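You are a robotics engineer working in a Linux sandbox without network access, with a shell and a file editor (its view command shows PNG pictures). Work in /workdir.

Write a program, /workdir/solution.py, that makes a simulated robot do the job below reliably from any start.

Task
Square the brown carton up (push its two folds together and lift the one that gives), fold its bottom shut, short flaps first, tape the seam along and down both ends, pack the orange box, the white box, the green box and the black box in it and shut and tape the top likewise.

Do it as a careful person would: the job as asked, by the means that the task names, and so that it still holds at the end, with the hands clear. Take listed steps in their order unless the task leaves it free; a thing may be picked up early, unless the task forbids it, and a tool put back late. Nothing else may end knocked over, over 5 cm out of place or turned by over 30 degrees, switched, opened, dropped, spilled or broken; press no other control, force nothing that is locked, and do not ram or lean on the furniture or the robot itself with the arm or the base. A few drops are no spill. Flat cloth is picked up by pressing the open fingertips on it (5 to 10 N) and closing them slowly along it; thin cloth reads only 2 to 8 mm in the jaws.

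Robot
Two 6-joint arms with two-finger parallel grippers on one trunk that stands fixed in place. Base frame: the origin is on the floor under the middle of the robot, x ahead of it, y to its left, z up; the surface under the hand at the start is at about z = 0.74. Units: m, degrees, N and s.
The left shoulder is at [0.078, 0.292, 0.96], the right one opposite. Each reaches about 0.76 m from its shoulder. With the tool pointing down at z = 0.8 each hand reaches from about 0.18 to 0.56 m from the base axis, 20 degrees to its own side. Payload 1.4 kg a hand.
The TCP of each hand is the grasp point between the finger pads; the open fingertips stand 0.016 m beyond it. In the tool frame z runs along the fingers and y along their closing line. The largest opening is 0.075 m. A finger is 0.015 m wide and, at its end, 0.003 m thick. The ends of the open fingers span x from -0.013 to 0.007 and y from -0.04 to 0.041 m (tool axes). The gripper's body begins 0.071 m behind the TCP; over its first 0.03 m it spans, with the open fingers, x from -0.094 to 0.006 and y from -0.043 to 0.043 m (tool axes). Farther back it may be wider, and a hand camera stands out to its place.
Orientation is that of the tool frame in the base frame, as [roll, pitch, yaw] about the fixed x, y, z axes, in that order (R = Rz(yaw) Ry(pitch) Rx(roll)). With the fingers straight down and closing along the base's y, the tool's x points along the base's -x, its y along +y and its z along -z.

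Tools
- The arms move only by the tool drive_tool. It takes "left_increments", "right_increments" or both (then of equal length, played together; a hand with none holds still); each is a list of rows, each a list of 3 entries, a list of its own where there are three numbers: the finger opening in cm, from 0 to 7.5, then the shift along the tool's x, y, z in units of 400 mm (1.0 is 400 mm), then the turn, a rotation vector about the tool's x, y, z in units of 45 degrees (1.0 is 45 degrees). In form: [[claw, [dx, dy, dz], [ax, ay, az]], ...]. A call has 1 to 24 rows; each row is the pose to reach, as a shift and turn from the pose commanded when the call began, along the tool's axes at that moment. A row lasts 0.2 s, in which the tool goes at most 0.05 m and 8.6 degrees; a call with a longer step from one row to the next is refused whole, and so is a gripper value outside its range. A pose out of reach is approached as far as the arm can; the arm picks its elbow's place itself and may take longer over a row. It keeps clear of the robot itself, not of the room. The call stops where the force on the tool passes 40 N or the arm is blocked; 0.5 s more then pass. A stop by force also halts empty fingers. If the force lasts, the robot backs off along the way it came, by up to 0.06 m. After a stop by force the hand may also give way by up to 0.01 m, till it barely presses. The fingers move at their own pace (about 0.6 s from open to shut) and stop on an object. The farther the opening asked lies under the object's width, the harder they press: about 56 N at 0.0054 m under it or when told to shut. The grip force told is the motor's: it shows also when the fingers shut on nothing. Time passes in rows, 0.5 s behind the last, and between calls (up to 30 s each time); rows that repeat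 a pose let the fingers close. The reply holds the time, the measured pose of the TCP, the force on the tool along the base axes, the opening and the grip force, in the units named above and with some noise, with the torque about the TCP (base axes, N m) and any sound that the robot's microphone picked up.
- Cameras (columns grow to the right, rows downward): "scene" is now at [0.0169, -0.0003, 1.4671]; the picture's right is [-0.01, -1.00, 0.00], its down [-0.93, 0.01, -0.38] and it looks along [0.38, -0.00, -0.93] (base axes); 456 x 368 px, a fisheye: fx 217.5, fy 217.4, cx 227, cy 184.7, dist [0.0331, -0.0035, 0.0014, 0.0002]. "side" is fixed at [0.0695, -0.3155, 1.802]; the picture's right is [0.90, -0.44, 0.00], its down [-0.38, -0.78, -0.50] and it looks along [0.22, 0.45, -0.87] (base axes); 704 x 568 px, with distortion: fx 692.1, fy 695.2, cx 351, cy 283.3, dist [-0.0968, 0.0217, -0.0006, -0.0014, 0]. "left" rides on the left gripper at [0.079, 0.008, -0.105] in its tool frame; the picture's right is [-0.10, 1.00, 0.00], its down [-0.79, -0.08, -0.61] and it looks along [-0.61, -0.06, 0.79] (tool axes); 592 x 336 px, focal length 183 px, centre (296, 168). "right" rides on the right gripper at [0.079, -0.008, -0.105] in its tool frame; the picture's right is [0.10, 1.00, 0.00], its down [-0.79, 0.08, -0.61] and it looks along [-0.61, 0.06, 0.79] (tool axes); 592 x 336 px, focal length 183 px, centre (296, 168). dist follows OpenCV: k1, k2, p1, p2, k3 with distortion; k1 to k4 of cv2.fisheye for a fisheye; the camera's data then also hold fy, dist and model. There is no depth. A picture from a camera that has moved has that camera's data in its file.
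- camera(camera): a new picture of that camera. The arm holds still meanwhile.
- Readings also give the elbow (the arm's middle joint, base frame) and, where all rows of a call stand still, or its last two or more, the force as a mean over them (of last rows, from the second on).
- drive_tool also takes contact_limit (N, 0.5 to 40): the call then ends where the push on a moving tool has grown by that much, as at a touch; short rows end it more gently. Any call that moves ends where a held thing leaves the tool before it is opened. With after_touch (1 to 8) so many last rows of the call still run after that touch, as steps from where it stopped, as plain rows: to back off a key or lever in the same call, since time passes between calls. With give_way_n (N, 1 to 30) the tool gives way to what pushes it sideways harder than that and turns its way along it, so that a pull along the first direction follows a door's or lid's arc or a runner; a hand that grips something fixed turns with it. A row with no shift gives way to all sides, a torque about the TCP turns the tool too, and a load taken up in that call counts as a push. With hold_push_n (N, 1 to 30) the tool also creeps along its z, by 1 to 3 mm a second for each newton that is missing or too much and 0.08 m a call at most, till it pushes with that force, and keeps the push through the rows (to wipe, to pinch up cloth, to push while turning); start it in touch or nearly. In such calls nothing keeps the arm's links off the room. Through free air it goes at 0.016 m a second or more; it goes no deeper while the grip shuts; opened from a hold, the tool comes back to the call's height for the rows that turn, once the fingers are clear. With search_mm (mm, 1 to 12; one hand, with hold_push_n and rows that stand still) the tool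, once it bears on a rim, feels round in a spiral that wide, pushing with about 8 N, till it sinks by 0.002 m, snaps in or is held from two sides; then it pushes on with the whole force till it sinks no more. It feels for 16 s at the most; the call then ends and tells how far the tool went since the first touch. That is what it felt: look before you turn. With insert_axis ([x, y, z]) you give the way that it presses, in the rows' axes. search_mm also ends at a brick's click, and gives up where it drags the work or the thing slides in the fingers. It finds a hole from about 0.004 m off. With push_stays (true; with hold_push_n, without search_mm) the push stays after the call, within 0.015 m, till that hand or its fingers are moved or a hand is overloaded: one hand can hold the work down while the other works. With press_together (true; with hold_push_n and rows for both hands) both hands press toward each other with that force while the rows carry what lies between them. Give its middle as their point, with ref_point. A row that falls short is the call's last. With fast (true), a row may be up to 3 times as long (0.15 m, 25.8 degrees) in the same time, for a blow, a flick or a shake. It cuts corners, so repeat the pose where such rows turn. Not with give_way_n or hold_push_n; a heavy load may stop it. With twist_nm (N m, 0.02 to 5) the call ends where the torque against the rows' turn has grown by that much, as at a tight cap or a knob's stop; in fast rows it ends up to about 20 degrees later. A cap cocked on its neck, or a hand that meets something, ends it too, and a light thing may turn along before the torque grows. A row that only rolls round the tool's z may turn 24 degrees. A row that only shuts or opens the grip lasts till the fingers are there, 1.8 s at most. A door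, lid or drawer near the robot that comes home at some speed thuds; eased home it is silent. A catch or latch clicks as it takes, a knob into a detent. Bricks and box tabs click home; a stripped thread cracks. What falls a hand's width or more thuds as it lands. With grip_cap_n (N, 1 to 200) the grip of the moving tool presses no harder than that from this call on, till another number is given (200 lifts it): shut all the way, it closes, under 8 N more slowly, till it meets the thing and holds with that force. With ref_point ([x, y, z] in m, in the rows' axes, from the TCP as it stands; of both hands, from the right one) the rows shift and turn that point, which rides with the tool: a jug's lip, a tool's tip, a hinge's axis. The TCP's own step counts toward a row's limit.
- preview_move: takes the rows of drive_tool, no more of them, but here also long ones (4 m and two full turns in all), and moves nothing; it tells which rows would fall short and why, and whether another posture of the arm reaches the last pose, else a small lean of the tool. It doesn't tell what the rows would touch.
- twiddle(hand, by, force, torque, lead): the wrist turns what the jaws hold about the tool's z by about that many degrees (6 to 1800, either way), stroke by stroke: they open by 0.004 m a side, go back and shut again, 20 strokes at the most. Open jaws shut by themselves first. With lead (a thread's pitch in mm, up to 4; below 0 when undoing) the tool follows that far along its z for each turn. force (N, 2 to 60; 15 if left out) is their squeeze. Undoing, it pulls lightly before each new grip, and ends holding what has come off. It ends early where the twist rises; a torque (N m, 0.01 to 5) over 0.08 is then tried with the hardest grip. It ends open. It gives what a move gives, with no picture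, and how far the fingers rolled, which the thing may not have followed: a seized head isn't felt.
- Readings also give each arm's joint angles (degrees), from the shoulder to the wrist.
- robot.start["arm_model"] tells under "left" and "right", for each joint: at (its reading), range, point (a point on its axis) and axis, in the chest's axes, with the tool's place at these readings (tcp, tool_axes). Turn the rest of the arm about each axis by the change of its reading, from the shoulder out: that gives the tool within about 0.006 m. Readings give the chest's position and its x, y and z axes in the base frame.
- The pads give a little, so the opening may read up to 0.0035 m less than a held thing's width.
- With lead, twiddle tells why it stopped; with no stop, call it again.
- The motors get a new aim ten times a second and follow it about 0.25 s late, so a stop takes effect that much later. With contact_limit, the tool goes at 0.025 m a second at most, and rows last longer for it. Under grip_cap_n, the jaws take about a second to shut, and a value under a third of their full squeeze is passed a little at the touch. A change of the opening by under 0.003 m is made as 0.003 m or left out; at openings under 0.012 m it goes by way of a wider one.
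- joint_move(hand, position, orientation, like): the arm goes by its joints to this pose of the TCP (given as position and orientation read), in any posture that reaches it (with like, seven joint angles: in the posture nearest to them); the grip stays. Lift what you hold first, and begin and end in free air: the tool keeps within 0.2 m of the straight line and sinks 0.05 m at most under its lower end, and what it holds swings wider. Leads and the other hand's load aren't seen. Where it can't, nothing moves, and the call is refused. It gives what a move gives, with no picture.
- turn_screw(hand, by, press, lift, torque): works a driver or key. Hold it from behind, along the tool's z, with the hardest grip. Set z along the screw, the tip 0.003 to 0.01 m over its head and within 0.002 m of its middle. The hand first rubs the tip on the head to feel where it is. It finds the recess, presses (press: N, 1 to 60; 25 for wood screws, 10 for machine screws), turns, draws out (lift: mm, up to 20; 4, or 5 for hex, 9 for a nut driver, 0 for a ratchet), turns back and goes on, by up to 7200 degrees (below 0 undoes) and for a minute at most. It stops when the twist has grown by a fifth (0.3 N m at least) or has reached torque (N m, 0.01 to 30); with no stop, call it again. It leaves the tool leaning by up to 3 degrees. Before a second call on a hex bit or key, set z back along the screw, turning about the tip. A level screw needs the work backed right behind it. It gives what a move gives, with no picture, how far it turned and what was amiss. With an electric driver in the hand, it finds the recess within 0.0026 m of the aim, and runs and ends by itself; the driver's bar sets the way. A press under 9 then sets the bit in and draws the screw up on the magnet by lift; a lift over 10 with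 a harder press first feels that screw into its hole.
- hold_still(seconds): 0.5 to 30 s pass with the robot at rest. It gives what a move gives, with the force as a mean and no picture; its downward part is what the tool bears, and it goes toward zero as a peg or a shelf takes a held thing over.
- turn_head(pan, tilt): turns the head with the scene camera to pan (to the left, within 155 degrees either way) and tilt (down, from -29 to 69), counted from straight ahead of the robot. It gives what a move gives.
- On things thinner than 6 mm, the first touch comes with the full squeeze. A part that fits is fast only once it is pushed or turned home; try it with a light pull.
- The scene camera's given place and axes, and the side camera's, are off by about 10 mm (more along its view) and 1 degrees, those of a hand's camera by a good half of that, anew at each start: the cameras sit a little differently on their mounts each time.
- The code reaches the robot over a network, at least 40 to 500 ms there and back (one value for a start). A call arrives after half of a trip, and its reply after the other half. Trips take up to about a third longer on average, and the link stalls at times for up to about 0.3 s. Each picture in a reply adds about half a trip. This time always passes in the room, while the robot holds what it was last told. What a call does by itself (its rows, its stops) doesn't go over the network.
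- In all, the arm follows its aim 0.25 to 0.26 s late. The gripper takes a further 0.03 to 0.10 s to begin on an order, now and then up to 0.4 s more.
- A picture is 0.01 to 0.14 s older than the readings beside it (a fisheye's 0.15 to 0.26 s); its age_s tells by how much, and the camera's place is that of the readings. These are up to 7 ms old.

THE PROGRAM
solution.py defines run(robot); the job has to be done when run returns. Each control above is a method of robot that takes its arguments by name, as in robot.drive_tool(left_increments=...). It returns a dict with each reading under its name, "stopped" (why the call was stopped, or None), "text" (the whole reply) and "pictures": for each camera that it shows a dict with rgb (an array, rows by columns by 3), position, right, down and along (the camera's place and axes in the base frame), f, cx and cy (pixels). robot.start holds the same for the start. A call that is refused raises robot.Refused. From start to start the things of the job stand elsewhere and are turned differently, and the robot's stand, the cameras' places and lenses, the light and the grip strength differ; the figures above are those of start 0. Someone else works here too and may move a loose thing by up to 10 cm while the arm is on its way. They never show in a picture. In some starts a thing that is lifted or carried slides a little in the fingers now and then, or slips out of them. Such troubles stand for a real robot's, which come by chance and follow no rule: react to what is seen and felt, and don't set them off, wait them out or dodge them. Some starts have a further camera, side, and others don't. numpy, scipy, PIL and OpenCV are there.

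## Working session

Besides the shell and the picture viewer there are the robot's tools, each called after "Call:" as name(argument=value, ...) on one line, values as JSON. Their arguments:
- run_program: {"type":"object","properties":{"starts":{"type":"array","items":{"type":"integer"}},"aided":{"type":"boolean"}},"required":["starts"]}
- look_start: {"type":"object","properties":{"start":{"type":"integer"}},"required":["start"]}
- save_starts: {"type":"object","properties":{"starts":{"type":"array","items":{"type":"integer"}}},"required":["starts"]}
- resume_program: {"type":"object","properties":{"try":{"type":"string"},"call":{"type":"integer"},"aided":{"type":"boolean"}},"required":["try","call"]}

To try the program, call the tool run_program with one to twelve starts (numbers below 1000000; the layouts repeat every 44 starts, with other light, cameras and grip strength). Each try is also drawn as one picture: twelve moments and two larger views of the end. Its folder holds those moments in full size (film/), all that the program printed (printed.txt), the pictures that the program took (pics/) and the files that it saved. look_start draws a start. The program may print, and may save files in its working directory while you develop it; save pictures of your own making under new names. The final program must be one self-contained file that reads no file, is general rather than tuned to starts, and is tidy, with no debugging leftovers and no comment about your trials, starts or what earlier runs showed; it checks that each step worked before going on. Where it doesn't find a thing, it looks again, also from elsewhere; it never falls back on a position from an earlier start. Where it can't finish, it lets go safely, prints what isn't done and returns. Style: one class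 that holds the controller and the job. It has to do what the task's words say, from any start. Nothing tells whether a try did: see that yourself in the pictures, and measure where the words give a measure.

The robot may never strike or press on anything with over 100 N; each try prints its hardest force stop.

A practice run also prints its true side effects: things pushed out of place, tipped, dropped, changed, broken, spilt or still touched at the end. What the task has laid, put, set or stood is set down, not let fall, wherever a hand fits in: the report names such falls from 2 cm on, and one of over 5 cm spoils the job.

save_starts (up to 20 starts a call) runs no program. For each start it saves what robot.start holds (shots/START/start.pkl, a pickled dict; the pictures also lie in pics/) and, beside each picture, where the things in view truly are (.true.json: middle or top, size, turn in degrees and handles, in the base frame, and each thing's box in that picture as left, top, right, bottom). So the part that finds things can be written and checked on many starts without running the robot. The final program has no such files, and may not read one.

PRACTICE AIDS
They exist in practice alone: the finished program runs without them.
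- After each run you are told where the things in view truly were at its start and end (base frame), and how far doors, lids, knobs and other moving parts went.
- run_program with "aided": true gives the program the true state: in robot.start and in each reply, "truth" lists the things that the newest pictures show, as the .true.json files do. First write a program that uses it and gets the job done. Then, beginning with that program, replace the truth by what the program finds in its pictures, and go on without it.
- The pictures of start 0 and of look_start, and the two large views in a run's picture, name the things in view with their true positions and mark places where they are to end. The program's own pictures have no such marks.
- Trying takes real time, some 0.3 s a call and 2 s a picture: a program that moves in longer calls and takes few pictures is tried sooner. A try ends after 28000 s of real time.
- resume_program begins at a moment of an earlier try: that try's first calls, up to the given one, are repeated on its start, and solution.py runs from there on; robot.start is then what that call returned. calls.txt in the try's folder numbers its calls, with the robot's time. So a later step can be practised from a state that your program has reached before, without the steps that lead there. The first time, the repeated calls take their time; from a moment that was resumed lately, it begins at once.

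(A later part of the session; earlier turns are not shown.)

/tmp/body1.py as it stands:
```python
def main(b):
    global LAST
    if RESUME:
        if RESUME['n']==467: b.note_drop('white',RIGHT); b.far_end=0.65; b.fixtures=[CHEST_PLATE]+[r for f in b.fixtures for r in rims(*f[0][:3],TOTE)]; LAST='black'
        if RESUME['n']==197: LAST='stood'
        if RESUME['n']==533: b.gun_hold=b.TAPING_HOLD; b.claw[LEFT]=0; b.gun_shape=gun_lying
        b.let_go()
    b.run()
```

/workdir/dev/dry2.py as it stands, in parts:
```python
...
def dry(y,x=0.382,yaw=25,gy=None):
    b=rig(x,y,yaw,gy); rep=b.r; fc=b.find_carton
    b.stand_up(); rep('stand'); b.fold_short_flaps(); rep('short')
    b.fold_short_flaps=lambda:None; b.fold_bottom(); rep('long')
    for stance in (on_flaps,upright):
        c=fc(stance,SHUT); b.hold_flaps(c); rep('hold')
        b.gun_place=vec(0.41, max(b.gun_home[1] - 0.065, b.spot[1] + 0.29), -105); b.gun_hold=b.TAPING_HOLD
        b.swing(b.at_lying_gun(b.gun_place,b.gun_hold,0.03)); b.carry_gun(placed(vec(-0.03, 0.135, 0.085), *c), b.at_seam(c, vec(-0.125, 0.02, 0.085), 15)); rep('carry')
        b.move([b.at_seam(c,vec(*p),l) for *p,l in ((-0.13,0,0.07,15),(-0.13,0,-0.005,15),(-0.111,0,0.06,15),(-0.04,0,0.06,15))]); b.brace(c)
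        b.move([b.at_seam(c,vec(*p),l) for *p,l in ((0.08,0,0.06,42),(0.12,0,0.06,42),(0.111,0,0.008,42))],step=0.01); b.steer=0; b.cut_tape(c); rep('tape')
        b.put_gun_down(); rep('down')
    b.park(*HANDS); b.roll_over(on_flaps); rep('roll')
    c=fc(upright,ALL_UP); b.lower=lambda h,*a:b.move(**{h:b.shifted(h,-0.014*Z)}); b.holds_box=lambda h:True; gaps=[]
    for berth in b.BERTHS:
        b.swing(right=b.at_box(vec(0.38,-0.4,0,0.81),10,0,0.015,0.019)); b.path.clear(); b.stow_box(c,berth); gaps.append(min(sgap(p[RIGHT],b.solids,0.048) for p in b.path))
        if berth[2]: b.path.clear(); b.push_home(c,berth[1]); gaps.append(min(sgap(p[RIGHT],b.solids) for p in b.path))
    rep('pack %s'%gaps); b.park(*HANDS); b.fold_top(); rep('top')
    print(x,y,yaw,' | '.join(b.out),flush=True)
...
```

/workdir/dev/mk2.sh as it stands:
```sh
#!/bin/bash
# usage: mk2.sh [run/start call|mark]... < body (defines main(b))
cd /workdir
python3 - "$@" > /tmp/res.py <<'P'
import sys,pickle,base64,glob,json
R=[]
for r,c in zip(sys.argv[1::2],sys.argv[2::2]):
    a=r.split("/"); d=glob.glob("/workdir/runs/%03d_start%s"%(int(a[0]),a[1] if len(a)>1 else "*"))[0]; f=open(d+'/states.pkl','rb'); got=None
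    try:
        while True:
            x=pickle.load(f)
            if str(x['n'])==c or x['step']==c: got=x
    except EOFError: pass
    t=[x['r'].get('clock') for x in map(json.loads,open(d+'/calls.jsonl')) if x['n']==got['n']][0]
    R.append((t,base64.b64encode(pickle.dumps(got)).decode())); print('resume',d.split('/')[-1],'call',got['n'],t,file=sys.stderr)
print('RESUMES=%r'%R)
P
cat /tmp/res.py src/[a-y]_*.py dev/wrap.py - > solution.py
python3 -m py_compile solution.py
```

```bash
cd /workdir && cat src/f_boxes.py; cat dev/wrap.py
```

```text
    # ---- The boxes. A box's place is its (x, y, yaw, underside). ----

    def find_row(self, view):
        """Places for the boxes side by side, on a bare stretch of the bench to the right of the mat."""
        places = level_grid(0.36, -0.48, TABLE, 80, 0.005)
        bare = is_colour(cv2.blur(sample(view['rgb'], project(view, places)), (3, 3)), 'grey')
        free = (cv2.blur(bare.astype(np.float32), (79, 25)) > 0.99) & (np.abs(places[..., 0] - 0.36) < 0.07)
        if not free.any():
            raise Failure('there is no room for the boxes')
        x, y, _ = min(places[free], key=lambda place: 3 * abs(place[0] - 0.41) + abs(place[1] + 0.42))
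        return [vec(x, y + 0.115 - 0.08 * i, 0, TABLE) for i in range(len(BOXES))]

    def find_box(self, colour, view, guess, reach, turn=90):
        """A box's place in a picture, within some reach of a guess, or None."""
        sizes = [BOX] + [BOX_ON_SIDE] * (colour in self.dropped)
        found, score = max((fit_box(view, colour, guess, reach, turn, size) for size in sizes), key=lambda fit: fit[1])
        if score < (0.62 if colour == 'white' else 0.48) or found[0] > self.far_end + 0.03:
            return None
        on_flat = self.flat is not None and covers(bounds(self.solids), found)
        return vec(*found[:2], guess[2] + wrap(found[2] - guess[2], 180), TABLE + on_flat * FLAT[2])

    def find_boxes(self, colours):
        """Finds boxes, by preference near where they were last."""
        def find(colour, view):
            last = self.boxes.get(colour)
            searches = [(vec(0.48, -0.03, 0, TABLE), 0.32)] if last is None else [(last, 0.14), (last, 0.22)]
            found = (self.find_box(colour, view, *where) for where in searches)
            return next((place for place in found if place is not None), None)
        view = self.look('scene')
        for colour in colours:
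            place = find(colour, view)
            self.boxes[colour] = self.seek(colour + ' box', functools.partial(find, colour)) if place is None else place

    def take_stock(self):
        """Finds the things on the bench, and chooses where the boxes are to wait and where the carton is to stand."""
        self.find_flat()
        self.find_gun()
        self.gun_home = self.gun_place
        self.find_boxes(BOXES)
        view = self.look('scene')
        tote, score = locate(view, functools.partial(box_solids, size=TOTE), 'blue', (0.5, -0.32, 0), 0.15, 10)
        self.far_end = max(0.53, *(place[0] for place in self.boxes.values())) + 0.07
        self.fixtures = [((self.far_end + 0.5, 0, 0, TABLE), np.ones(3)), CHEST_PLATE] + rims(*tote, TOTE) * int(score > 0.4)
        self.row = self.find_row(view)
        self.spot = vec(0.382, np.clip(-0.04, self.gun_home[1] - 0.47, max(self.gun_home[1] - 0.36, -0.11)), 25)

    def obstacles(self, without):
        things = [(place, BOX) for colour, place in self.boxes.items() if colour != without]
        return things + self.fixtures + [((*self.gun_place, TABLE), GUN), bounds(self.solids)]

    def strain(self, hand, poses, opening, obstacles):
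        """A cost for poses that lie near the end of the arm's range or near obstacles; infinite if they can't be had."""
        margin = min(self.margin(hand, pose) for pose in [(poses[0][0] + 0.045 * Z, poses[0][1]), *poses])
        if margin < 0.5 or (gap := min(clearance(pose, opening, obstacles) for pose in poses)) < 0.001:
            return np.inf
        return max(1 - margin / 8, 0) * 3 + max(0.008 - gap, 0) * 400

    def at_box(self, box, tilt, lean=0, back=0, height=0.014):
        """The pose of a hand that holds a box across, with its fingertips some way back from the box's middle."""
        frame = rot(Z, box[2])
        return tip_at(vec(*box[:2], box[3] + height) - back * frame[:, 0], frame @ rot(Y, -tilt) @ rot(X, lean) @ DOWN)

    def at_leaning_box(self, box, size, lean, *hold):
        """The same for a box that leans to its right (or left, if negative) on a lower edge."""
        (position, axes), frame = self.at_box(box, *hold), rot(Z, box[2])
        edge, turn = vec(*box[:2], box[3]) - np.sign(lean) * size[1] / 2 * frame[:, 1], rot(frame[:, 0], lean)
        return edge + turn @ (position - edge), turn @ axes

    def plan_grasps(self, colour, hands):
        """Yields (cost, colour, hand, box, tilt, lean, back, height) for the ways of picking a box up."""
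        obstacles, tilts = self.obstacles(colour), range(-16 if self.boxes[colour][0] < 0.5 else 0, 53, 4)
        for hand, end, lean, tilt, back in itertools.product(hands, (0, 180), (0, -8, 8, -16, 16), tilts,
                                                             (0, 0.012, 0.024, 0.034)):
            box = self.boxes[colour] + (0, 0, end, 0)
            hold = tilt, lean, back - 0.0002 * abs(tilt), 0.014 + 0.001 * max(tilt - 44, 0)
            cost = abs(tilt) / 50 + abs(lean) / 5 + 60 * back + (hand == LEFT)
            yield cost + self.strain(hand, [self.at_box(box, *hold)], 0.066, obstacles), colour, hand, box, *hold

    def plan_turns(self, colour, hands):
        """Yields (cost, stages) for the ways of drawing a box's near end round till it points at a hand."""
        (x, y, yaw, base), obstacles = self.boxes[colour], self.obstacles(colour)
        for hand, lap, tilt, rolled in itertools.product(hands, (0, -180, 180), range(10, 58, 4), (0, 1)):
            way = vec(x, y) - arm_base(hand)[:2]
            askew = wrap(yaw - bearing(way), 180) + lap
            if 12 < abs(askew) < 115:
                frame, side = rot(Z, bearing(way) + askew), np.sign(askew)
                pivot = vec(x, y, base + BOX[2] - 0.01) + 0.021 * frame[:, 0]
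                axes = facing(hand, 0, tilt, bearing(way), 90 * rolled * side * SIDE[hand])
                overhang, poses = 0.01 * np.tan(np.radians(tilt + 14 * rolled)), []
                for turn, gap in [(0, 0.006)] + [(turn, 0) for turn in np.linspace(0, askew - 5 * side, 8)]:
                    out = BOX[1] / 2 + 0.006 + gap + overhang * abs(np.sin(np.radians(askew - turn)))
                    poses.append((*tip_on(pivot + rot(Z, -turn) @ frame @ (-0.047, -side * out, 0), axes), 0))
                cost = tilt / 30 + abs(askew) / 60 + 20 * np.linalg.norm(way)
                yield cost + self.strain(hand, poses, 0, obstacles), [{hand: pose} for pose in poses]

    def plan_draws(self, colour):
        """Yields (cost, stages) for drawing a box that lies crosswise nearer, between the fingertips of both hands."""
        x, y, yaw, base = self.boxes[colour]
        frame = rot(Z, wrap(yaw - 90, 180))

        def plans(hand):
            outward = SIDE[hand] * frame[:, 1]
            end = vec(x, y, base + BOX[2] - 0.011) + BOX[0] / 2 * outward - 0.008 * frame[:, 0]
            obstacles = self.obstacles(colour) + [((x, y - 0.492 * SIDE[hand], 0, TABLE), np.ones(3))]
            for tilt, swivel, roll in itertools.product(range(38, 70, 4), (10, 20, 30), range(-75, 76, 15)):
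                axes = facing(hand, 0, tilt, bearing(end - arm_base(hand)) - swivel * SIDE[hand], roll)
                poses = [(*self.pushing(hand, tip_on(end + gap * outward - drawn * X, axes, outward), -force * outward), 0)
                         for gap, force, drawn in ((0.012, 0, 0), (0, 0, 0), (0, 3, 0), (0, 3, 0.05), (0.012, 0, 0.05))]
                yield abs(roll) / 60 + self.strain(hand, poses, 0, obstacles), poses
        if abs(frame[1, 0]) < 0.6 and (left := cheapest(plans(LEFT))) and (right := cheapest(plans(RIGHT))):
            yield 20 + left[0] + right[0], [dict(zip(HANDS, poses)) for poses in zip(left[1], right[1])]

    def above(self, hand, pose):
        """A pose high over another, from which the hand can swing clear of what lies on the bench."""
        return self.reaching(hand, lambda axes: (pose[0] + 0.12 * Z - 0.06 * pose[1][:, 2] * (1, 1, 0), axes), pose[1])

    def descend(self, gap, **poses):
        """Comes down from above to poses, with a stop a gap short of them to get the positions right."""
        def raised(rise):
            return {hand: (pose[0] + rise * Z, pose[1]) for hand, pose in poses.items()}
        self.move(**raised(gap + 0.025))
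        self.settle(**raised(gap), tolerance=0.002, tries=2)
        self.move(**raised(0), step=0.007, hold=1)

    def withdraw(self, *hands):
        self.move(**{hand: [self.shifted(hand, 0.05 * Z), self.above(hand, self.aim[hand])] for hand in hands}, step=0.03)

    def nudge_box(self, stages):
        self.swing(**{hand: (*self.above(hand, pose), 0) for hand, pose in stages[0].items()})
        self.descend(0.018, **stages[0])
        self.follow(stages, step=0.006, hold=1)
        self.withdraw(*stages[0])

    def holds_box(self, hand, *sizes):
        return any(abs(self.opening(hand) - size[1] + 0.001) < 0.005 for size in sizes or (BOX, BOX_ON_SIDE))

    def pick_box(self, colour, hand, box, *hold):
        """Picks a box up, after a last look at it from close by; tells if the hand holds it."""
        self.swing(**{hand: (*self.above(hand, self.at_box(box, *hold)), 6.6)}, hold=2)
        seen = self.find_box(colour, self.look(hand), box, 0.03, 20)
        if seen is None or np.linalg.norm(seen[:2] - box[:2]) > 0.015 + 0.01 * (colour in self.dropped):
            return False
        self.descend(0.027, **{hand: self.at_box(seen, *hold)})
        if self.tip(hand)[2] < box[3] + hold[3] + 0.009:
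            self.grip(hand, 0)
            if self.holds_box(hand):
                self.move(**{hand: self.shifted(hand, 0.07 * Z - 0.06 * (seen[0] - 0.4) * X)}, step=0.025)
                return True
            self.grip(hand, OPEN)
        self.withdraw(hand)
        return False

    def set_box_down(self, colour, hand, places, tilt, back, height):
        """Carries the held box, low and on the near side of the bench, to the best of some places and sets it down.

        One that was picked up on its side is set down leaning so far that it tips onto its face.
        """
        def pose_for(place, lean):
            across = np.sign(lean) * rot(Z, place[2])[:2, 1]
            box = place + (*(BOX[1] + BOX[2]) / 2 * across, 0, -0.001)
            return self.at_leaning_box(box, BOX_ON_SIDE, lean, tilt, 0, back, height)

        def merit(choice):
            pose = pose_for(*choice)
            return min(self.margin(hand, pose) / 20, clearance(pose, 0.062, self.obstacles(colour)) / 0.01)
        place, lean = max(itertools.product(places, [0] if self.holds_box(hand, BOX) else [-46, 46]), key=merit)
        position, axes = pose_for(place, lean)
        if self.flat is not None and self.tip(hand)[0] > 0.5:
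            near = vec(position[0], np.clip(position[1], -0.14, 0.14), position[2] + 0.075)
            self.swing(**{hand: self.reaching(hand, lambda axes: (near, axes), axes)})
        self.move(**{hand: (position + 0.075 * Z, axes)})
        self.release_box(hand, (position, axes))
        self.boxes[colour] = place.copy() if lean else place
        if not lean:
            self.dropped.discard(colour)

    def release_box(self, hand, pose):
        self.descend(0.012, **{hand: pose})
        flat = self.holds_box(hand, BOX)
        self.grip(hand, 6.2 if flat else 4.6, 3)
        if not flat:
            self.move(**{hand: self.shifted(hand, -0.05 * pose[1][:, 2])}, step=0.01)
        self.withdraw(hand)

    def note_drop(self, colour, hand):
        self.boxes[colour] = vec(*self.tip(hand)[:2], 0, TABLE)
        self.dropped.add(colour)

    def move_box(self, colour, hand, box, tilt, lean, *hold):
        """Takes a box to the row, or to the top of the flat carton if it needs a better grasp."""
        if hand == RIGHT and tilt < 38 or self.flat is None:
            places = [slot for slot in self.row if all(np.linalg.norm(slot[:2] - other[:2]) > 0.06
                                                       for name, other in self.boxes.items() if name != colour)]
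        else:
            frame, room = rot(Z, self.flat[2])[:2, :2], FLAT[:2] / 2 - 0.055
            relay = self.flat[:2] + frame @ np.clip(((0.38, -0.02) - self.flat[:2]) @ frame, -room, room)
            places = [vec(*relay, yaw, TABLE + FLAT[2]) for yaw in range(-40, 31, 10)]
        try:
            if self.pick_box(colour, hand, box, tilt, lean, *hold):
                self.set_box_down(colour, hand, places or self.row, tilt, *hold)
        except Stopped:
            if self.holds_box(hand):
                self.lower(hand, 0.2, 6, 0.005)
            self.note_drop(colour, hand)
            self.grip(hand, OPEN)
            self.withdraw(hand)

    def line_boxes_up(self, colours=BOXES, hands=HANDS):
        """Clears boxes off the mat into a row on the right, within reach for packing."""
        def first(planner, colours, *hands):
            return cheapest(plan for colour in colours for plan in planner(colour, *hands))
        for _ in range(6 * len(colours)):
            waiting = [colour for colour in colours if not any(self.boxes[colour] is slot for slot in self.row)]
            if not waiting:
                return
            self.find_boxes(waiting)
            relayed = [colour for colour in waiting if self.boxes[colour][3] > TABLE or self.boxes[colour][1] < -0.25]
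            if plan := first(self.plan_grasps, relayed, [RIGHT]) or first(self.plan_grasps, waiting, hands):
                self.move_box(*plan[1:])
            elif plan := first(self.plan_turns, waiting, hands) or first(self.plan_draws, waiting):
                self.nudge_box(plan[1])
            else:
                raise Failure(f'the {waiting[0]} box is out of reach')
            self.park(*HANDS)
        raise Failure('the boxes could not be lined up')

    # ---- Packing ----

    # Where the boxes go in the carton: along it, the height under them, and how far they lean as they are let go.
    BERTHS = ((-0.061, 0.009, 18), (-0.003, 0.005, 0), (-0.063, 0.044, 19), (-0.003, 0.039, 0))
    PACKING_HOLD = (10, 0, 0.015, 0.019)

    def at_berth(self, carton, along, base, lean):
        """The right hand's pose for a box that lies across the carton, leaning on its far edge."""
        x, y, _ = placed(vec(along, -0.012, 0), *carton)
        return self.at_leaning_box(vec(x, y, bearing(carton[1][:, 1]), TABLE + base), BOX, lean, *self.PACKING_HOLD)

    def over_flaps(self, position, axes):
        return self.reaching(RIGHT, lambda axes: (vec(*position[:2], TABLE + 0.22), axes), axes, 3)

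    def stow_box(self, carton, berth):
        """Lowers the held box between the open flaps and lets it go where it touches down."""
        frame, (position, axes) = carton[1], self.at_berth(carton, *berth)
        inward = 0.001 * berth[2] * frame[:, 0]
        over = self.over_flaps(position + inward, axes)
        beside = placed(vec(-0.08, -0.185, 0), *carton)
        self.move(right=self.reaching(RIGHT, lambda axes: (vec(*beside[:2], TABLE + 0.115), axes), axes), hold=1)
        self.confirm_carton()
        self.move(right=[self.over_flaps(beside, axes), over], hold=1)
        self.move(right=(position + inward + 0.055 * Z, axes), step=0.02)
        self.settle(right=(position + inward / 3 + 0.04 * Z, axes), tolerance=0.002, tries=2)
        self.move(right=(position + 0.014 * Z, axes), step=0.01)
        self.lower(RIGHT, 0.021, 5)
        if not self.holds_box(RIGHT, BOX) or self.pose(RIGHT)[0][2] > position[2] + 0.014:
            raise Failure('a box did not go into its place')
        self.grip(RIGHT, 5.5, 3)
        self.move(right=[self.shifted(RIGHT, -0.04 * axes[:, 2]), (over[0] - 0.03 * Z, over[1])], step=0.015)

    def push_home(self, carton, base):
        """Pushes the box that lies at some height in the near half of the carton up to the near wall."""
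        def finger(along, rise=0):
            point = carton[0] * (1, 1, 0) + carton[1] @ (along, -0.018, TABLE + base + BOX[2] / 2 + rise)
            return (*tip_at(point, self.at_berth(carton, 0, 0, 15)[1]), 0)
        over, home = (*self.over_flaps(*finger(0.03)[:2]), 0), BOX[1] - LENGTH / 2 + 0.003
        self.swing(right=over)
        self.move(right=finger(0.005, 0.04), step=0.025)
        self.move(right=[finger(-0.005), finger(home)], step=0.008, hold=1)
        self.move(right=[finger(home + 0.015, 0.005), over], step=0.025)

    def lies_in_carton(self, colour):
        """Looks for a box; one that was let go over the carton and shows nowhere else is taken to be in it."""
        try:
            self.find_boxes([colour])
        except Failure:
            if not covers(bounds(self.solids), self.boxes[colour]):
                raise
        return covers(bounds(self.solids), self.boxes[colour])

    def lengthwise(self, colour):
        """A box's place, and the pose of the right hand that takes it there for packing."""
        box = vec(*self.boxes[colour][:2], wrap(self.boxes[colour][2], 180), TABLE)
        return box, self.at_box(box, *self.PACKING_HOLD)

    def bring_back(self, colour, carton):
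        """Takes a box that has strayed back to the row, after getting the carton out of the way if need be."""
        if not cheapest(self.plan_grasps(colour, [RIGHT])):
            self.slide_carton((*carton[0][:2], bearing(carton[1][:, 0])), self.spot + 0.05 * Y, WIDTH, 0.072)
            self.find_carton(upright, ALL_UP)
        self.line_boxes_up([colour], [RIGHT])
        self.find_boxes([colour])

    def load_box(self, colour, carton, berth):
        """Takes a box into the carton, or back to where it lay if it doesn't go in."""
        box, pose = self.lengthwise(colour)
        try:
            picked = self.pick_box(colour, RIGHT, box, *self.PACKING_HOLD)
            if picked:
                self.stow_box(carton, berth)
        except Failure:
            if self.holds_box(RIGHT):
                self.back_off(RIGHT)
                self.swing(right=self.above(RIGHT, pose))
                self.release_box(RIGHT, pose)
            self.note_drop(colour, RIGHT)
            raise
        if not picked:
            raise Failure(f'the {colour} box was missed')

    def pack_box(self, colour, berth):
        carton = self.place_carton(upright, ALL_UP)
        if colour in self.boxes and not self.lies_in_carton(colour):
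            if colour in self.dropped or self.strain(RIGHT, self.lengthwise(colour)[1:], 0.066, self.obstacles(colour)) > 2.5:
                self.bring_back(colour, carton)
                carton = self.place_carton(upright, ALL_UP)
            self.load_box(colour, carton, berth)
        self.boxes.pop(colour, None)
        if berth[2]:
            self.push_home(carton, berth[1])
        self.park(RIGHT)

# ---- dev wrapper ----
import builtins,pickle,base64,json,time,traceback
np.set_printoptions(precision=4,suppress=True,linewidth=220)
_LOG=open('log.txt','w')
def print(*a): builtins.print(*a,file=_LOG,flush=True)
RESUME=None
V=vec; _S=[]
def _logged(name,fmt):
    f=globals()[name]
    def g(*a,**k):
        r=f(*a,**k); t=fmt(r,*a,**k)
        if t: print('  ',t)
        return r
    globals()[name]=g
_logged('fit_carton',lambda r,v,sh,*a:'carton %s %.2f %s'%(r[0].round(3),r[1],getattr(sh,'keywords','')))
_logged('tape_cover',lambda r,*a:'cover %.2f'%r)
_logged('fit_outline',lambda r,b,x0,sp,c,*a:'calib %s'%r[1].sum(0) if len(x0)>9 else 'confirm %s %s'%((r[0]*(1000,1000,1)).round(),r[1][0]) if b.__name__=='moved' else 'gunfit %s %s'%(r[0].round(3),r[1][0]) if c=='red' else '')
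class Proxy:
    def __init__(p,robot):
        p.robot=robot; p.n=RESUME['n'] if RESUME else 0; p.f=open('states.pkl','wb'); p.Refused=robot.Refused; p.start=robot.start
        p.truth={}; p.note(robot.start); p.owner=None; p.j=open('calls.jsonl','w')
        if 'left_position' not in p.start: p.start=robot.hold_still(seconds=0.5); p.n+=1; p.note(p.start)
    def note(p,r):
        if r.get('truth'): p.truth={t['name']:t for t in r['truth']}
    def dump(p,step=None):
        pickle.dump({'n':p.n,'step':step,'vars':{k:(v.__name__ if callable(v) else v) for k,v in vars(p.owner).items() if k not in('robot','reading','views','shape')}},p.f); p.f.flush()
    def __getattr__(p,name):
        def call(**kw):
            p.n+=1
            r=getattr(p.robot,name)(**kw); p.note(r)
            p.j.write(json.dumps({'n':p.n,'name':name,'r':{k:v for k,v in r.items() if k not in('pictures','text')}},default=str)+'\n'); p.j.flush()
            if r.get('stopped'): print('#%d STOPPED'%p.n,r['stopped'][:110])
            for k in r:
                if 'out of reach' in k or (k=='heard' and set(r[k].split(', '))-{'rip','snap'}): print('#%d'%p.n,k[:25],str(r[k])[:150])
            return r
        return call
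class Dev(CartonPacker):
    def __init__(s,robot):
        super().__init__(Proxy(robot)); s.robot.owner=s; s.views=[]; s.trace=[]; s.done=0; _S.append(s)
        if RESUME: vars(s).update({k:globals()[v] if k in('taped','gun_shape') and v else v for k,v in RESUME['vars'].items()}); s.row=[next((b for b in s.boxes.values() if np.array_equal(b,r)),r) for r in s.row]
    def T(s,name): return s.robot.truth.get(name)
    def mark(s,name):
        s.robot.dump(name); print('== MARK',name,'call',s.robot.n,'t=%.0f'%s.reading['clock'])
    def steps(s):
        def wrap_(i,name,f):
            def g():
                try: f()
                except Exception as e:
                    s.flush(); print('#%d FAILED'%s.robot.n,name,'|',str(e)[:90],'|','<'.join(x.name for x in traceback.extract_tb(e.__traceback__)[:0:-1])); s.show(); s.robot.dump('fail'); raise
                s.done=i+1; s.mark(name)
            return g
        names='calibrated stock lined squared stood bottom tape1 over orange white green black top tape2 home'.split()
        all_=[(n,wrap_(i,n,f)) for i,(n,(_,f)) in enumerate(zip(names,super().steps()))]
        return all_[s.done:names.index(globals().get('LAST','home'))+1]
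    def play(s,rows,**kw):
        for h in rows:
            bad=min(min(*(q-RANGES[:,0]),*(RANGES[:,1]-q)) for q,c in rows[h])
            if bad<-1: print('!! joint limit',h,round(bad,1),[q.round() for q,c in rows[h] if min(*(q-RANGES[:,0]),*(RANGES[:,1]-q))==bad][0],'<'.join(x.name for x in traceback.extract_stack()[-2:-5:-1]))
        try: super().play(rows,**kw)
        finally: s.robot.dump()
    def look(s,c):
        if c=='side':
            try: s.robot.camera(camera=c); s.robot.dump()
            except s.robot.Refused: pass
            return
        v=super().look(c); s.robot.dump()
        s.views.append(dict(v,rgb=v['rgb'].astype(np.uint8),n=s.robot.n,truth=dict(s.robot.truth),why=[x.name for x in traceback.extract_stack()[-8:-1]])); return v
    def draw(s,carton,*a,**k):
        try: return super().draw(carton,*a,**k)
        finally: h=str(s.reading.get('heard')); s.trace.append('%d,%d,%d/%d,%d'%(*(s.roller(carton)*1000).round(),*(s.force(LEFT)@carton[1]).round()[::2])+'*'*('rip' in h)+'!'*('snap' in h))
    def flush(s):
        if s.trace: print('   tape',' '.join(s.trace)); s.trace=[]
    def cut_tape(s,c): s.flush(); s.mark('down'); n=s.robot.n; super().cut_tape(c); print('   cut',s.robot.n-n-2,s.heard)
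    def start_tape(s,c): s.gun_show(); s.mark('held'); super().start_tape(c)
    def plan_shift(s,goal):
        r=super().plan_shift(goal); print('   shift',s.gun_place.round(3),'->',goal.round(3),'cost %.2f'%r[0],'hold',[i for i,h in enumerate(s.SHIFTING_HOLDS) if h is r[1]],len(r[2])); return r
    def pick_box(s,c,h,box,*hold): r=super().pick_box(c,h,box,*hold); print('   pick',c,h,np.round(hold,3),s.opening(h),r); return r
    def nudge_box(s,st): print('   turn' if len(st[0])==1 else '   DRAW',*st[0]); super().nudge_box(st)
    def bring_back(s,*a): print('   BRING BACK'); super().bring_back(*a)
    def right_gun(s): print('   RIGHT GUN'); super().right_gun(); s.mark('righted')
    def check_hold(s): s.gun_show(); super().check_hold()
    def stow_box(s,carton,b): super().stow_box(carton,b); b[2] or s.inside(carton)
    def push_home(s,carton,*a): s.inside(carton); super().push_home(carton,*a); s.inside(carton)
    def inside(s,carton):
        c,F=carton
        if s.robot.truth: s.look(RIGHT); print('   in carton',*[(n,(((V(*t['centre'])-c*(1,1,0))@F-(0,0,0.757))*1000).round().astype(int).tolist(),round(wrap(t['yaw']-bearing(F[:,1]),180)),t['tilt']) for n in BOXES if (t:=s.T(n+' box')) and t['centre'][1]>-0.2])
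    def push_long_flap(s,*a): super().push_long_flap(*a); s.show('long')
    def bear_down(s,h,*a): r=super().bear_down(h,*a); print('   bear',h,round(r*1000,1),s.force(h).round()); return r
    def push_short_flaps(s,*a): super().push_short_flaps(*a); s.show('short',())
    def gun_show(s,h=LEFT):
        g=s.T('red tape gun'); p,R=s.pose(h); G=R@s.gun_hold[1].T; p=p-G@s.gun_hold[0]
        if g: print('   gun',h,((V(*g['centre'])-p)@G*1000).round(),((V(*g['handles'][0])-p)@G*1000+(93,17,0)).round() if 'handles' in g else '')
    def find_box(s,c,v,*a):
        r=super().find_box(c,v,*a); t=s.box_show(c,v,r,1) if r is not None else 'unseen %s %s'%(c,v['camera'])
        if t: print('  ',t)
        return r
    def box_show(s,c,v,p,sc):
        t=s.T(c+' box')
        if t:
            e=V(*(p[:2]-t['centre'][:2])*1000,wrap(p[2]-t['yaw'],180))
            if np.abs(e).max()>9 or sc<0.55: return 'see %s %s %s %.2f %s'%(c,v['camera'],e.round(),sc,'tilt %s'%t['tilt'] if t['tilt'] else '')
        elif sc<0.55: return 'see %s %s %s %.2f'%(c,v['camera'],p.round(3),sc)
    def show(s,t='',hands=HANDS):
        c=s.T('brown carton') or {}
        if c or hands: print('#%d'%s.robot.n,t,*[f"{h[0]}{s.tip(h).round(3)} F{s.force(h).round()}" for h in hands],' '.join(sorted(f"{x['name'][13:].replace(' flap','').replace(' bottom','B').replace(' top','T')}={x['now']:.0f}" for x in s.robot.truth.values() if 'now' in x and abs(x['now'])>2 and 'left wall' not in x['name'] and 'back wall' not in x['name'])),c.get('centre',''),c.get('yaw',''),c.get('tilt',''))
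def main(b): b.run()
def run(robot):
    global RESUME
    for t,x in RESUMES:
        if abs(robot.start.get('clock',-9)-t)<0.3: RESUME=pickle.loads(base64.b64decode(x))
    assert RESUME or robot.start.get('clock',9)<1, robot.start.get('clock')
    b=Dev(robot)
    try: main(b)
    except BaseException: print(traceback.format_exc()[-900:])
    finally:
        b.robot.dump('end'); pickle.dump(b.views,open('views.pkl','wb'))
```

```bash
cd /workdir && sed -i 's/holds_box=lambda h:True/holds_box=lambda *a:True/' dev/dry2.py dev/mbox.py && grep -n holds_box dev/dry2.py dev/mbox.py; timeout 500 python3 dev/dry2.py 2>&1 | tail -40
```

```text
dev/dry2.py:36:    c=fc(upright,ALL_UP); b.lower=lambda h,*a:b.move(**{h:b.shifted(h,-0.014*Z)}); b.holds_box=lambda *a:True; gaps=[]
dev/mbox.py:7:    b.boxes={c:vec(*T[c+' box']['centre'][:2],T[c+' box']['yaw'],TABLE) for c in BOXES}; b.find_boxes=lambda w:None; b.find_box=lambda c,v,box,*a:box.copy(); b.holds_box=lambda *a:True
0.382 -0.04 25 stand 99/18 g99 p14 | short 6/14 g50 p31 | long 18/8 g26 p109 | hold 99/10 g99 p110 | carry 19/99 g52 p95 | tape 28/6 g28 p55 | down 18/99 g99 p102 | hold 99/18 g99 p109 | carry 19/99 g52 p77 | tape 24/18 g28 p25 | down 18/99 g99 p102 | roll 18/18 g69 p-7 | pack [5, 3, 6, 8, 3, 10] 99/3 g99 p113 | top 7/7 g24 p-9
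0.382 -0.11 25 stand 99/17 g99 p14 | short 14/18 g44 p30 | long 18/2 g26 p108 | hold 99/5 g99 p110 | carry 19/99 g57 p100 | tape 38/4 g28 p55 | down 18/99 g99 p95 | hold 99/18 g99 p108 | carry 19/99 g51 p77 | tape 27/10 g28 p25 | down 18/99 g99 p95 | roll 12/12 g67 p-7 | pack [5, 3, 6, 8, 3, 10] 99/3 g99 p113 | top 14/6 g22 p-9
0.362 -0.04 30 stand 99/18 g99 p4 | short 6/18 g50 p30 | long 18/6 g27 p41 | hold 99/8 g99 p110 | carry 19/99 g51 p95 | tape 34/5 g28 p51 | down 18/99 g99 p102 | hold 99/18 g99 p108 | carry 19/99 g51 p77 | tape 24/15 g28 p2 | down 18/99 g99 p102 | roll 9/18 g68 p-20 | pack [5, 3, 6, 8, 3, 10] 99/3 g99 p113 | top 7/7 g24 p-13
0.402 -0.04 20 stand 99/18 g99 p23 | short 10/9 g43 p51 | long 18/7 g26 p109 | hold 99/12 g99 p111 | carry 19/99 g62 p95 | tape 22/10 g28 p61 | down 18/99 g99 p102 | hold 99/18 g99 p110 | carry 19/99 g54 p81 | tape 22/18 g28 p50 | down 18/99 g99 p102 | roll 18/18 g69 p42 | pack [5, 3, 6, 8, 3, 10] 99/0 g99 p113 | top 12/10 g24 p-4
```

```bash
cd /workdir && nproc && timeout 560 python3 dev/mbox.py 9 5 8 22 2>&1 | tail -20
```

```text
2
9 br:48/-8/-9 or:48/-16/24   12s
5 ol:48/16/24 Tl-71   13s
22 gl:52/0/-10 DRAW white gap [56, 43, 30, 30, 56] wr:52/-8/23   19s
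8 wl:52/0/-10 DRAW black gap [61, 47, 34, 34, 61] bl:48/16/24   19s
```

```bash
cd /workdir && dev/mk2.sh 74/4 533 74/37 197 74/2 467 < /tmp/body1.py
```

```text
resume 074_start4 call 533 1069.8
resume 074_start37 call 197 367.0
resume 074_start2 call 467 844.4
```

Call:
resume_program(try="074_start2", call=467, aided=true)

```text
start 2: the program ran to its end; ended at 1171 s after 209 calls; force stops 0; side effects: none; picture: runs/079_start2/film.png
truly, at the start (base frame, m): orange box middle [0.466, -0.05, 0.757], turned 125.0 degrees; brown carton inside top [0.274, 0.194, 0.808], turned -83.0 degrees; white box middle [0.593, 0.025, 0.757], turned -21.0 degrees; green box middle [0.513, 0.125, 0.757], turned -16.0 degrees; black box middle [0.572, 0.213, 0.757], turned -100.0 degrees; brown carton left wall middle [0.31, 0.229, 0.748], turned to 2.0 degrees (shut 90.0, open 0.0); brown carton left top flap middle [0.384, 0.238, 0.748], turned to 0.0 degrees (shut 90.0, open 0.0); brown carton left bottom flap middle [0.235, 0.22, 0.748], turned to 0.0 degrees (shut 90.0, open 0.0); brown carton front top flap middle [0.392, 0.209, 0.742], turned to 0.0 degrees (shut 90.0, open 0.0); brown carton front bottom flap middle [0.235, 0.189, 0.742], turned to 0.0 degrees (shut 90.0, open 0.0); brown carton back wall middle [0.329, 0.07, 0.75], turned to 178.0 degrees (shut 90.0, open 0.0); brown carton back top flap middle [0.408, 0.08, 0.75], turned to 0.0 degrees (shut 90.0, open 0.0); brown carton back bottom flap middle [0.251, 0.06, 0.75], turned to 0.0 degrees (shut 90.0, open 0.0); red tape gun middle [0.391, 0.434, 0.769], turned 12.0 degrees; brown carton right wall middle [0.333, 0.04, 0.744], turned to 2.0 degrees (shut 90.0, open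 0.0); brown carton right top flap middle [0.408, 0.049, 0.744], turned to -0.0 degrees (shut 90.0, open 0.0)
truly, at the end (base frame, m): brown carton middle [0.361, 0.027, 0.796], turned 23.0 degrees; orange box middle [0.33, -0.061, 0.768], turned -68.0 degrees; brown carton inside top [0.386, -0.032, 0.752], turned 23.0 degrees; white box middle [0.388, -0.046, 0.762], turned -69.0 degrees; green box middle [0.327, -0.068, 0.802], turned 108.0 degrees; black box middle [0.387, -0.044, 0.796], turned 112.0 degrees; roll hub middle [0.29, 0.605, 0.756], turned -90.0 degrees; white guide roller middle [0.405, 0.585, 0.762], turned -90.0 degrees; clamp disc middle [0.3, 0.745, 0.747], turned -90.0 degrees; red tape gun middle [0.398, 0.369, 0.769], turned -104.0 degrees; black guide roller middle [0.47, 0.585, 0.762], turned -90.0 degrees
truly, parts that move: brown carton left wall turns from 90 (shut) to 0 (open) degrees: 2 at the start, 2 to 90.3 on the way, 90.3 at the end; brown carton left top flap turns from 90 (shut) to 0 (open) degrees: 0 at the start, 0 to 0.9 on the way, 0.9 at the end; brown carton left bottom flap turns from 90 (shut) to 0 (open) degrees: 0 at the start, 0 to 89.4 on the way, 89.4 at the end; brown carton front top flap turns from 90 (shut) to 0 (open) degrees: 0 at the start, -0.7 to 1.2 on the way, -0.7 at the end; brown carton front bottom flap turns from 90 (shut) to 0 (open) degrees: 0 at the start, 0 to 86.7 on the way, 86.6 at the end; brown carton back wall turns from 90 (shut) to 0 (open) degrees: 178 at the start, 89.7 to 178 on the way, 89.7 at the end; brown carton back top flap turns from 90 (shut) to 0 (open) degrees: 0 at the start, 0 to 19.7 on the way, 7.7 at the end; brown carton back bottom flap turns from 90 (shut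) to 0 (open) degrees: 0 at the start, 0 to 86.3 on the way, 86.3 at the end
```

```bash
cd /workdir && cut -c1-260 runs/079_start2/log.txt | head -60
```

```text
   carton [ 0.39  -0.003 30.817  2.318] 0.78 {'upper': (0, 0, 0, 0)}
   confirm [-2.  3. -0.] [57 43]
   carton [ 0.387 -0.026 21.31   2.002] 0.75 {'upper': (0, 0, 0, 0)}
   unseen white scene
   unseen white scene
   unseen white scene
   unseen white scene
   unseen white scene
   unseen white scene
   unseen white scene
   unseen white scene
   unseen white left
   unseen white left
   BRING BACK
   confirm [-1.  2.  0.] [62 45]
   carton [ 0.383  0.022 23.982  1.707] 0.75 {'upper': (0, 0, 0, 0)}
   pick white right [52.     8.     0.024  0.022] 0.0331 True
#538 right hand out of reach,  row 2 (row 2: the arm would meet the robot's body; short by 0.011 m and 0.0 degrees)
#541 right hand out of reach,  row 1 (row 1: the arm would meet the robot's body; short by 0.008 m and 1.0 degrees)
#541 FAILED white | right hand out of reach, approached as far as the arm can | play<play<move<lower<move_box<line_boxes_up<bring_back<bring_back<pack_box
#541  l[0.171 0.533 0.996] F[-0.  0. -0.] r[ 0.335 -0.322  0.767] F[-4.  4. 10.] backB=86 backT=7 frontB=87 leftB=89 [0.357, 0.082, 0.787] 24.0 86
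#543 right hand out of reach,  row 1 (row 1: the arm would meet the robot's body; short by 0.006 m and 0.0 degrees)
#545 right hand out of reach,  row 1 (row 1: the arm would meet the robot's body; short by 0.017 m and 1.0 degrees)
#547 right hand out of reach,  row 1 (row 1: the arm would meet the robot's body; short by 0.016 m and 1.0 degrees)
#549 right hand out of reach,  row 1 (row 1: the arm would meet the robot's body; short by 0.02 m and 1.0 degrees)
#551 right hand out of reach,  row 1 (row 1: the arm would meet the robot's body; short by 0.02 m and 0.0 degrees)
#552 right hand out of reach,  row 1 (row 1: the arm would meet the robot's body; short by 0.017 m and 4.0 degrees)
   carton [ 0.383  0.022 24.167  1.535] 0.77 {'upper': (0, 0, 0, 0)}
   confirm [-0.  1.  0.] [74 61]
   carton [ 0.384 -0.028 22.294  2.309] 0.74 {'upper': (0, 0, 0, 0)}
   unseen white scene
   see white scene [ 29.   0. -16.] 1.00 tilt 180
   BRING BACK
   see white scene [ 29.   0. -15.] 1.00 tilt 180
   see white right [ 28.  -1. -15.] 1.00 tilt 180
   pick white right [ 8.     0.    -0.002  0.014] 0.0464 True
   carton [ 0.383 -0.028 22.292  2.038] 0.76 {'upper': (0, 0, 0, 0)}
   pick white right [10.     0.     0.015  0.019] 0.0464 True
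   confirm [ 0. -0.  0.] [87 67]
   in carton ('orange', [-62, -10, 11], 0, 4) ('white', [-3, -18, 5], -1, 177)
== MARK white call 615 t=1075
   carton [ 0.384 -0.031 21.914 -0.794] 0.93 {'upper': (0, 0, 0, 0)}
   pick green right [10.     0.     0.015  0.019] 0.0464 True
   confirm [ 0.  0. -0.] [86 79]
   in carton ('orange', [-61, -7, 11], 0, 4) ('white', [-2, -15, 5], -1, 177) ('green', [-52, -13, 45], 0, 4)
   in carton ('orange', [-61, -7, 11], 0, 4) ('white', [-2, -15, 5], -1, 177) ('green', [-67, -13, 45], -4, 4)
== MARK green call 647 t=1127
   carton [ 0.384 -0.031 21.832 -0.779] 0.93 {'upper': (0, 0, 0, 0)}
   pick black right [10.     0.     0.015  0.019] 0.0464 True
   confirm [ 0. -0.  0.] [84 79]
   in carton ('orange', [-61, -8, 11], 0, 4) ('white', [-2, -15, 5], -1, 178) ('green', [-67, -13, 45], -4, 4) ('black', [-2, -13, 39], 0, 2)
== MARK black call 676 t=1171
The carton is packed, and shut and taped at both ends.
```

```bash
cd /workdir && dev/mk2.sh < /dev/null && rm -rf /tmp/src_ctx14a && cp -r src /tmp/src_ctx14a
```

```text
(no output)
```

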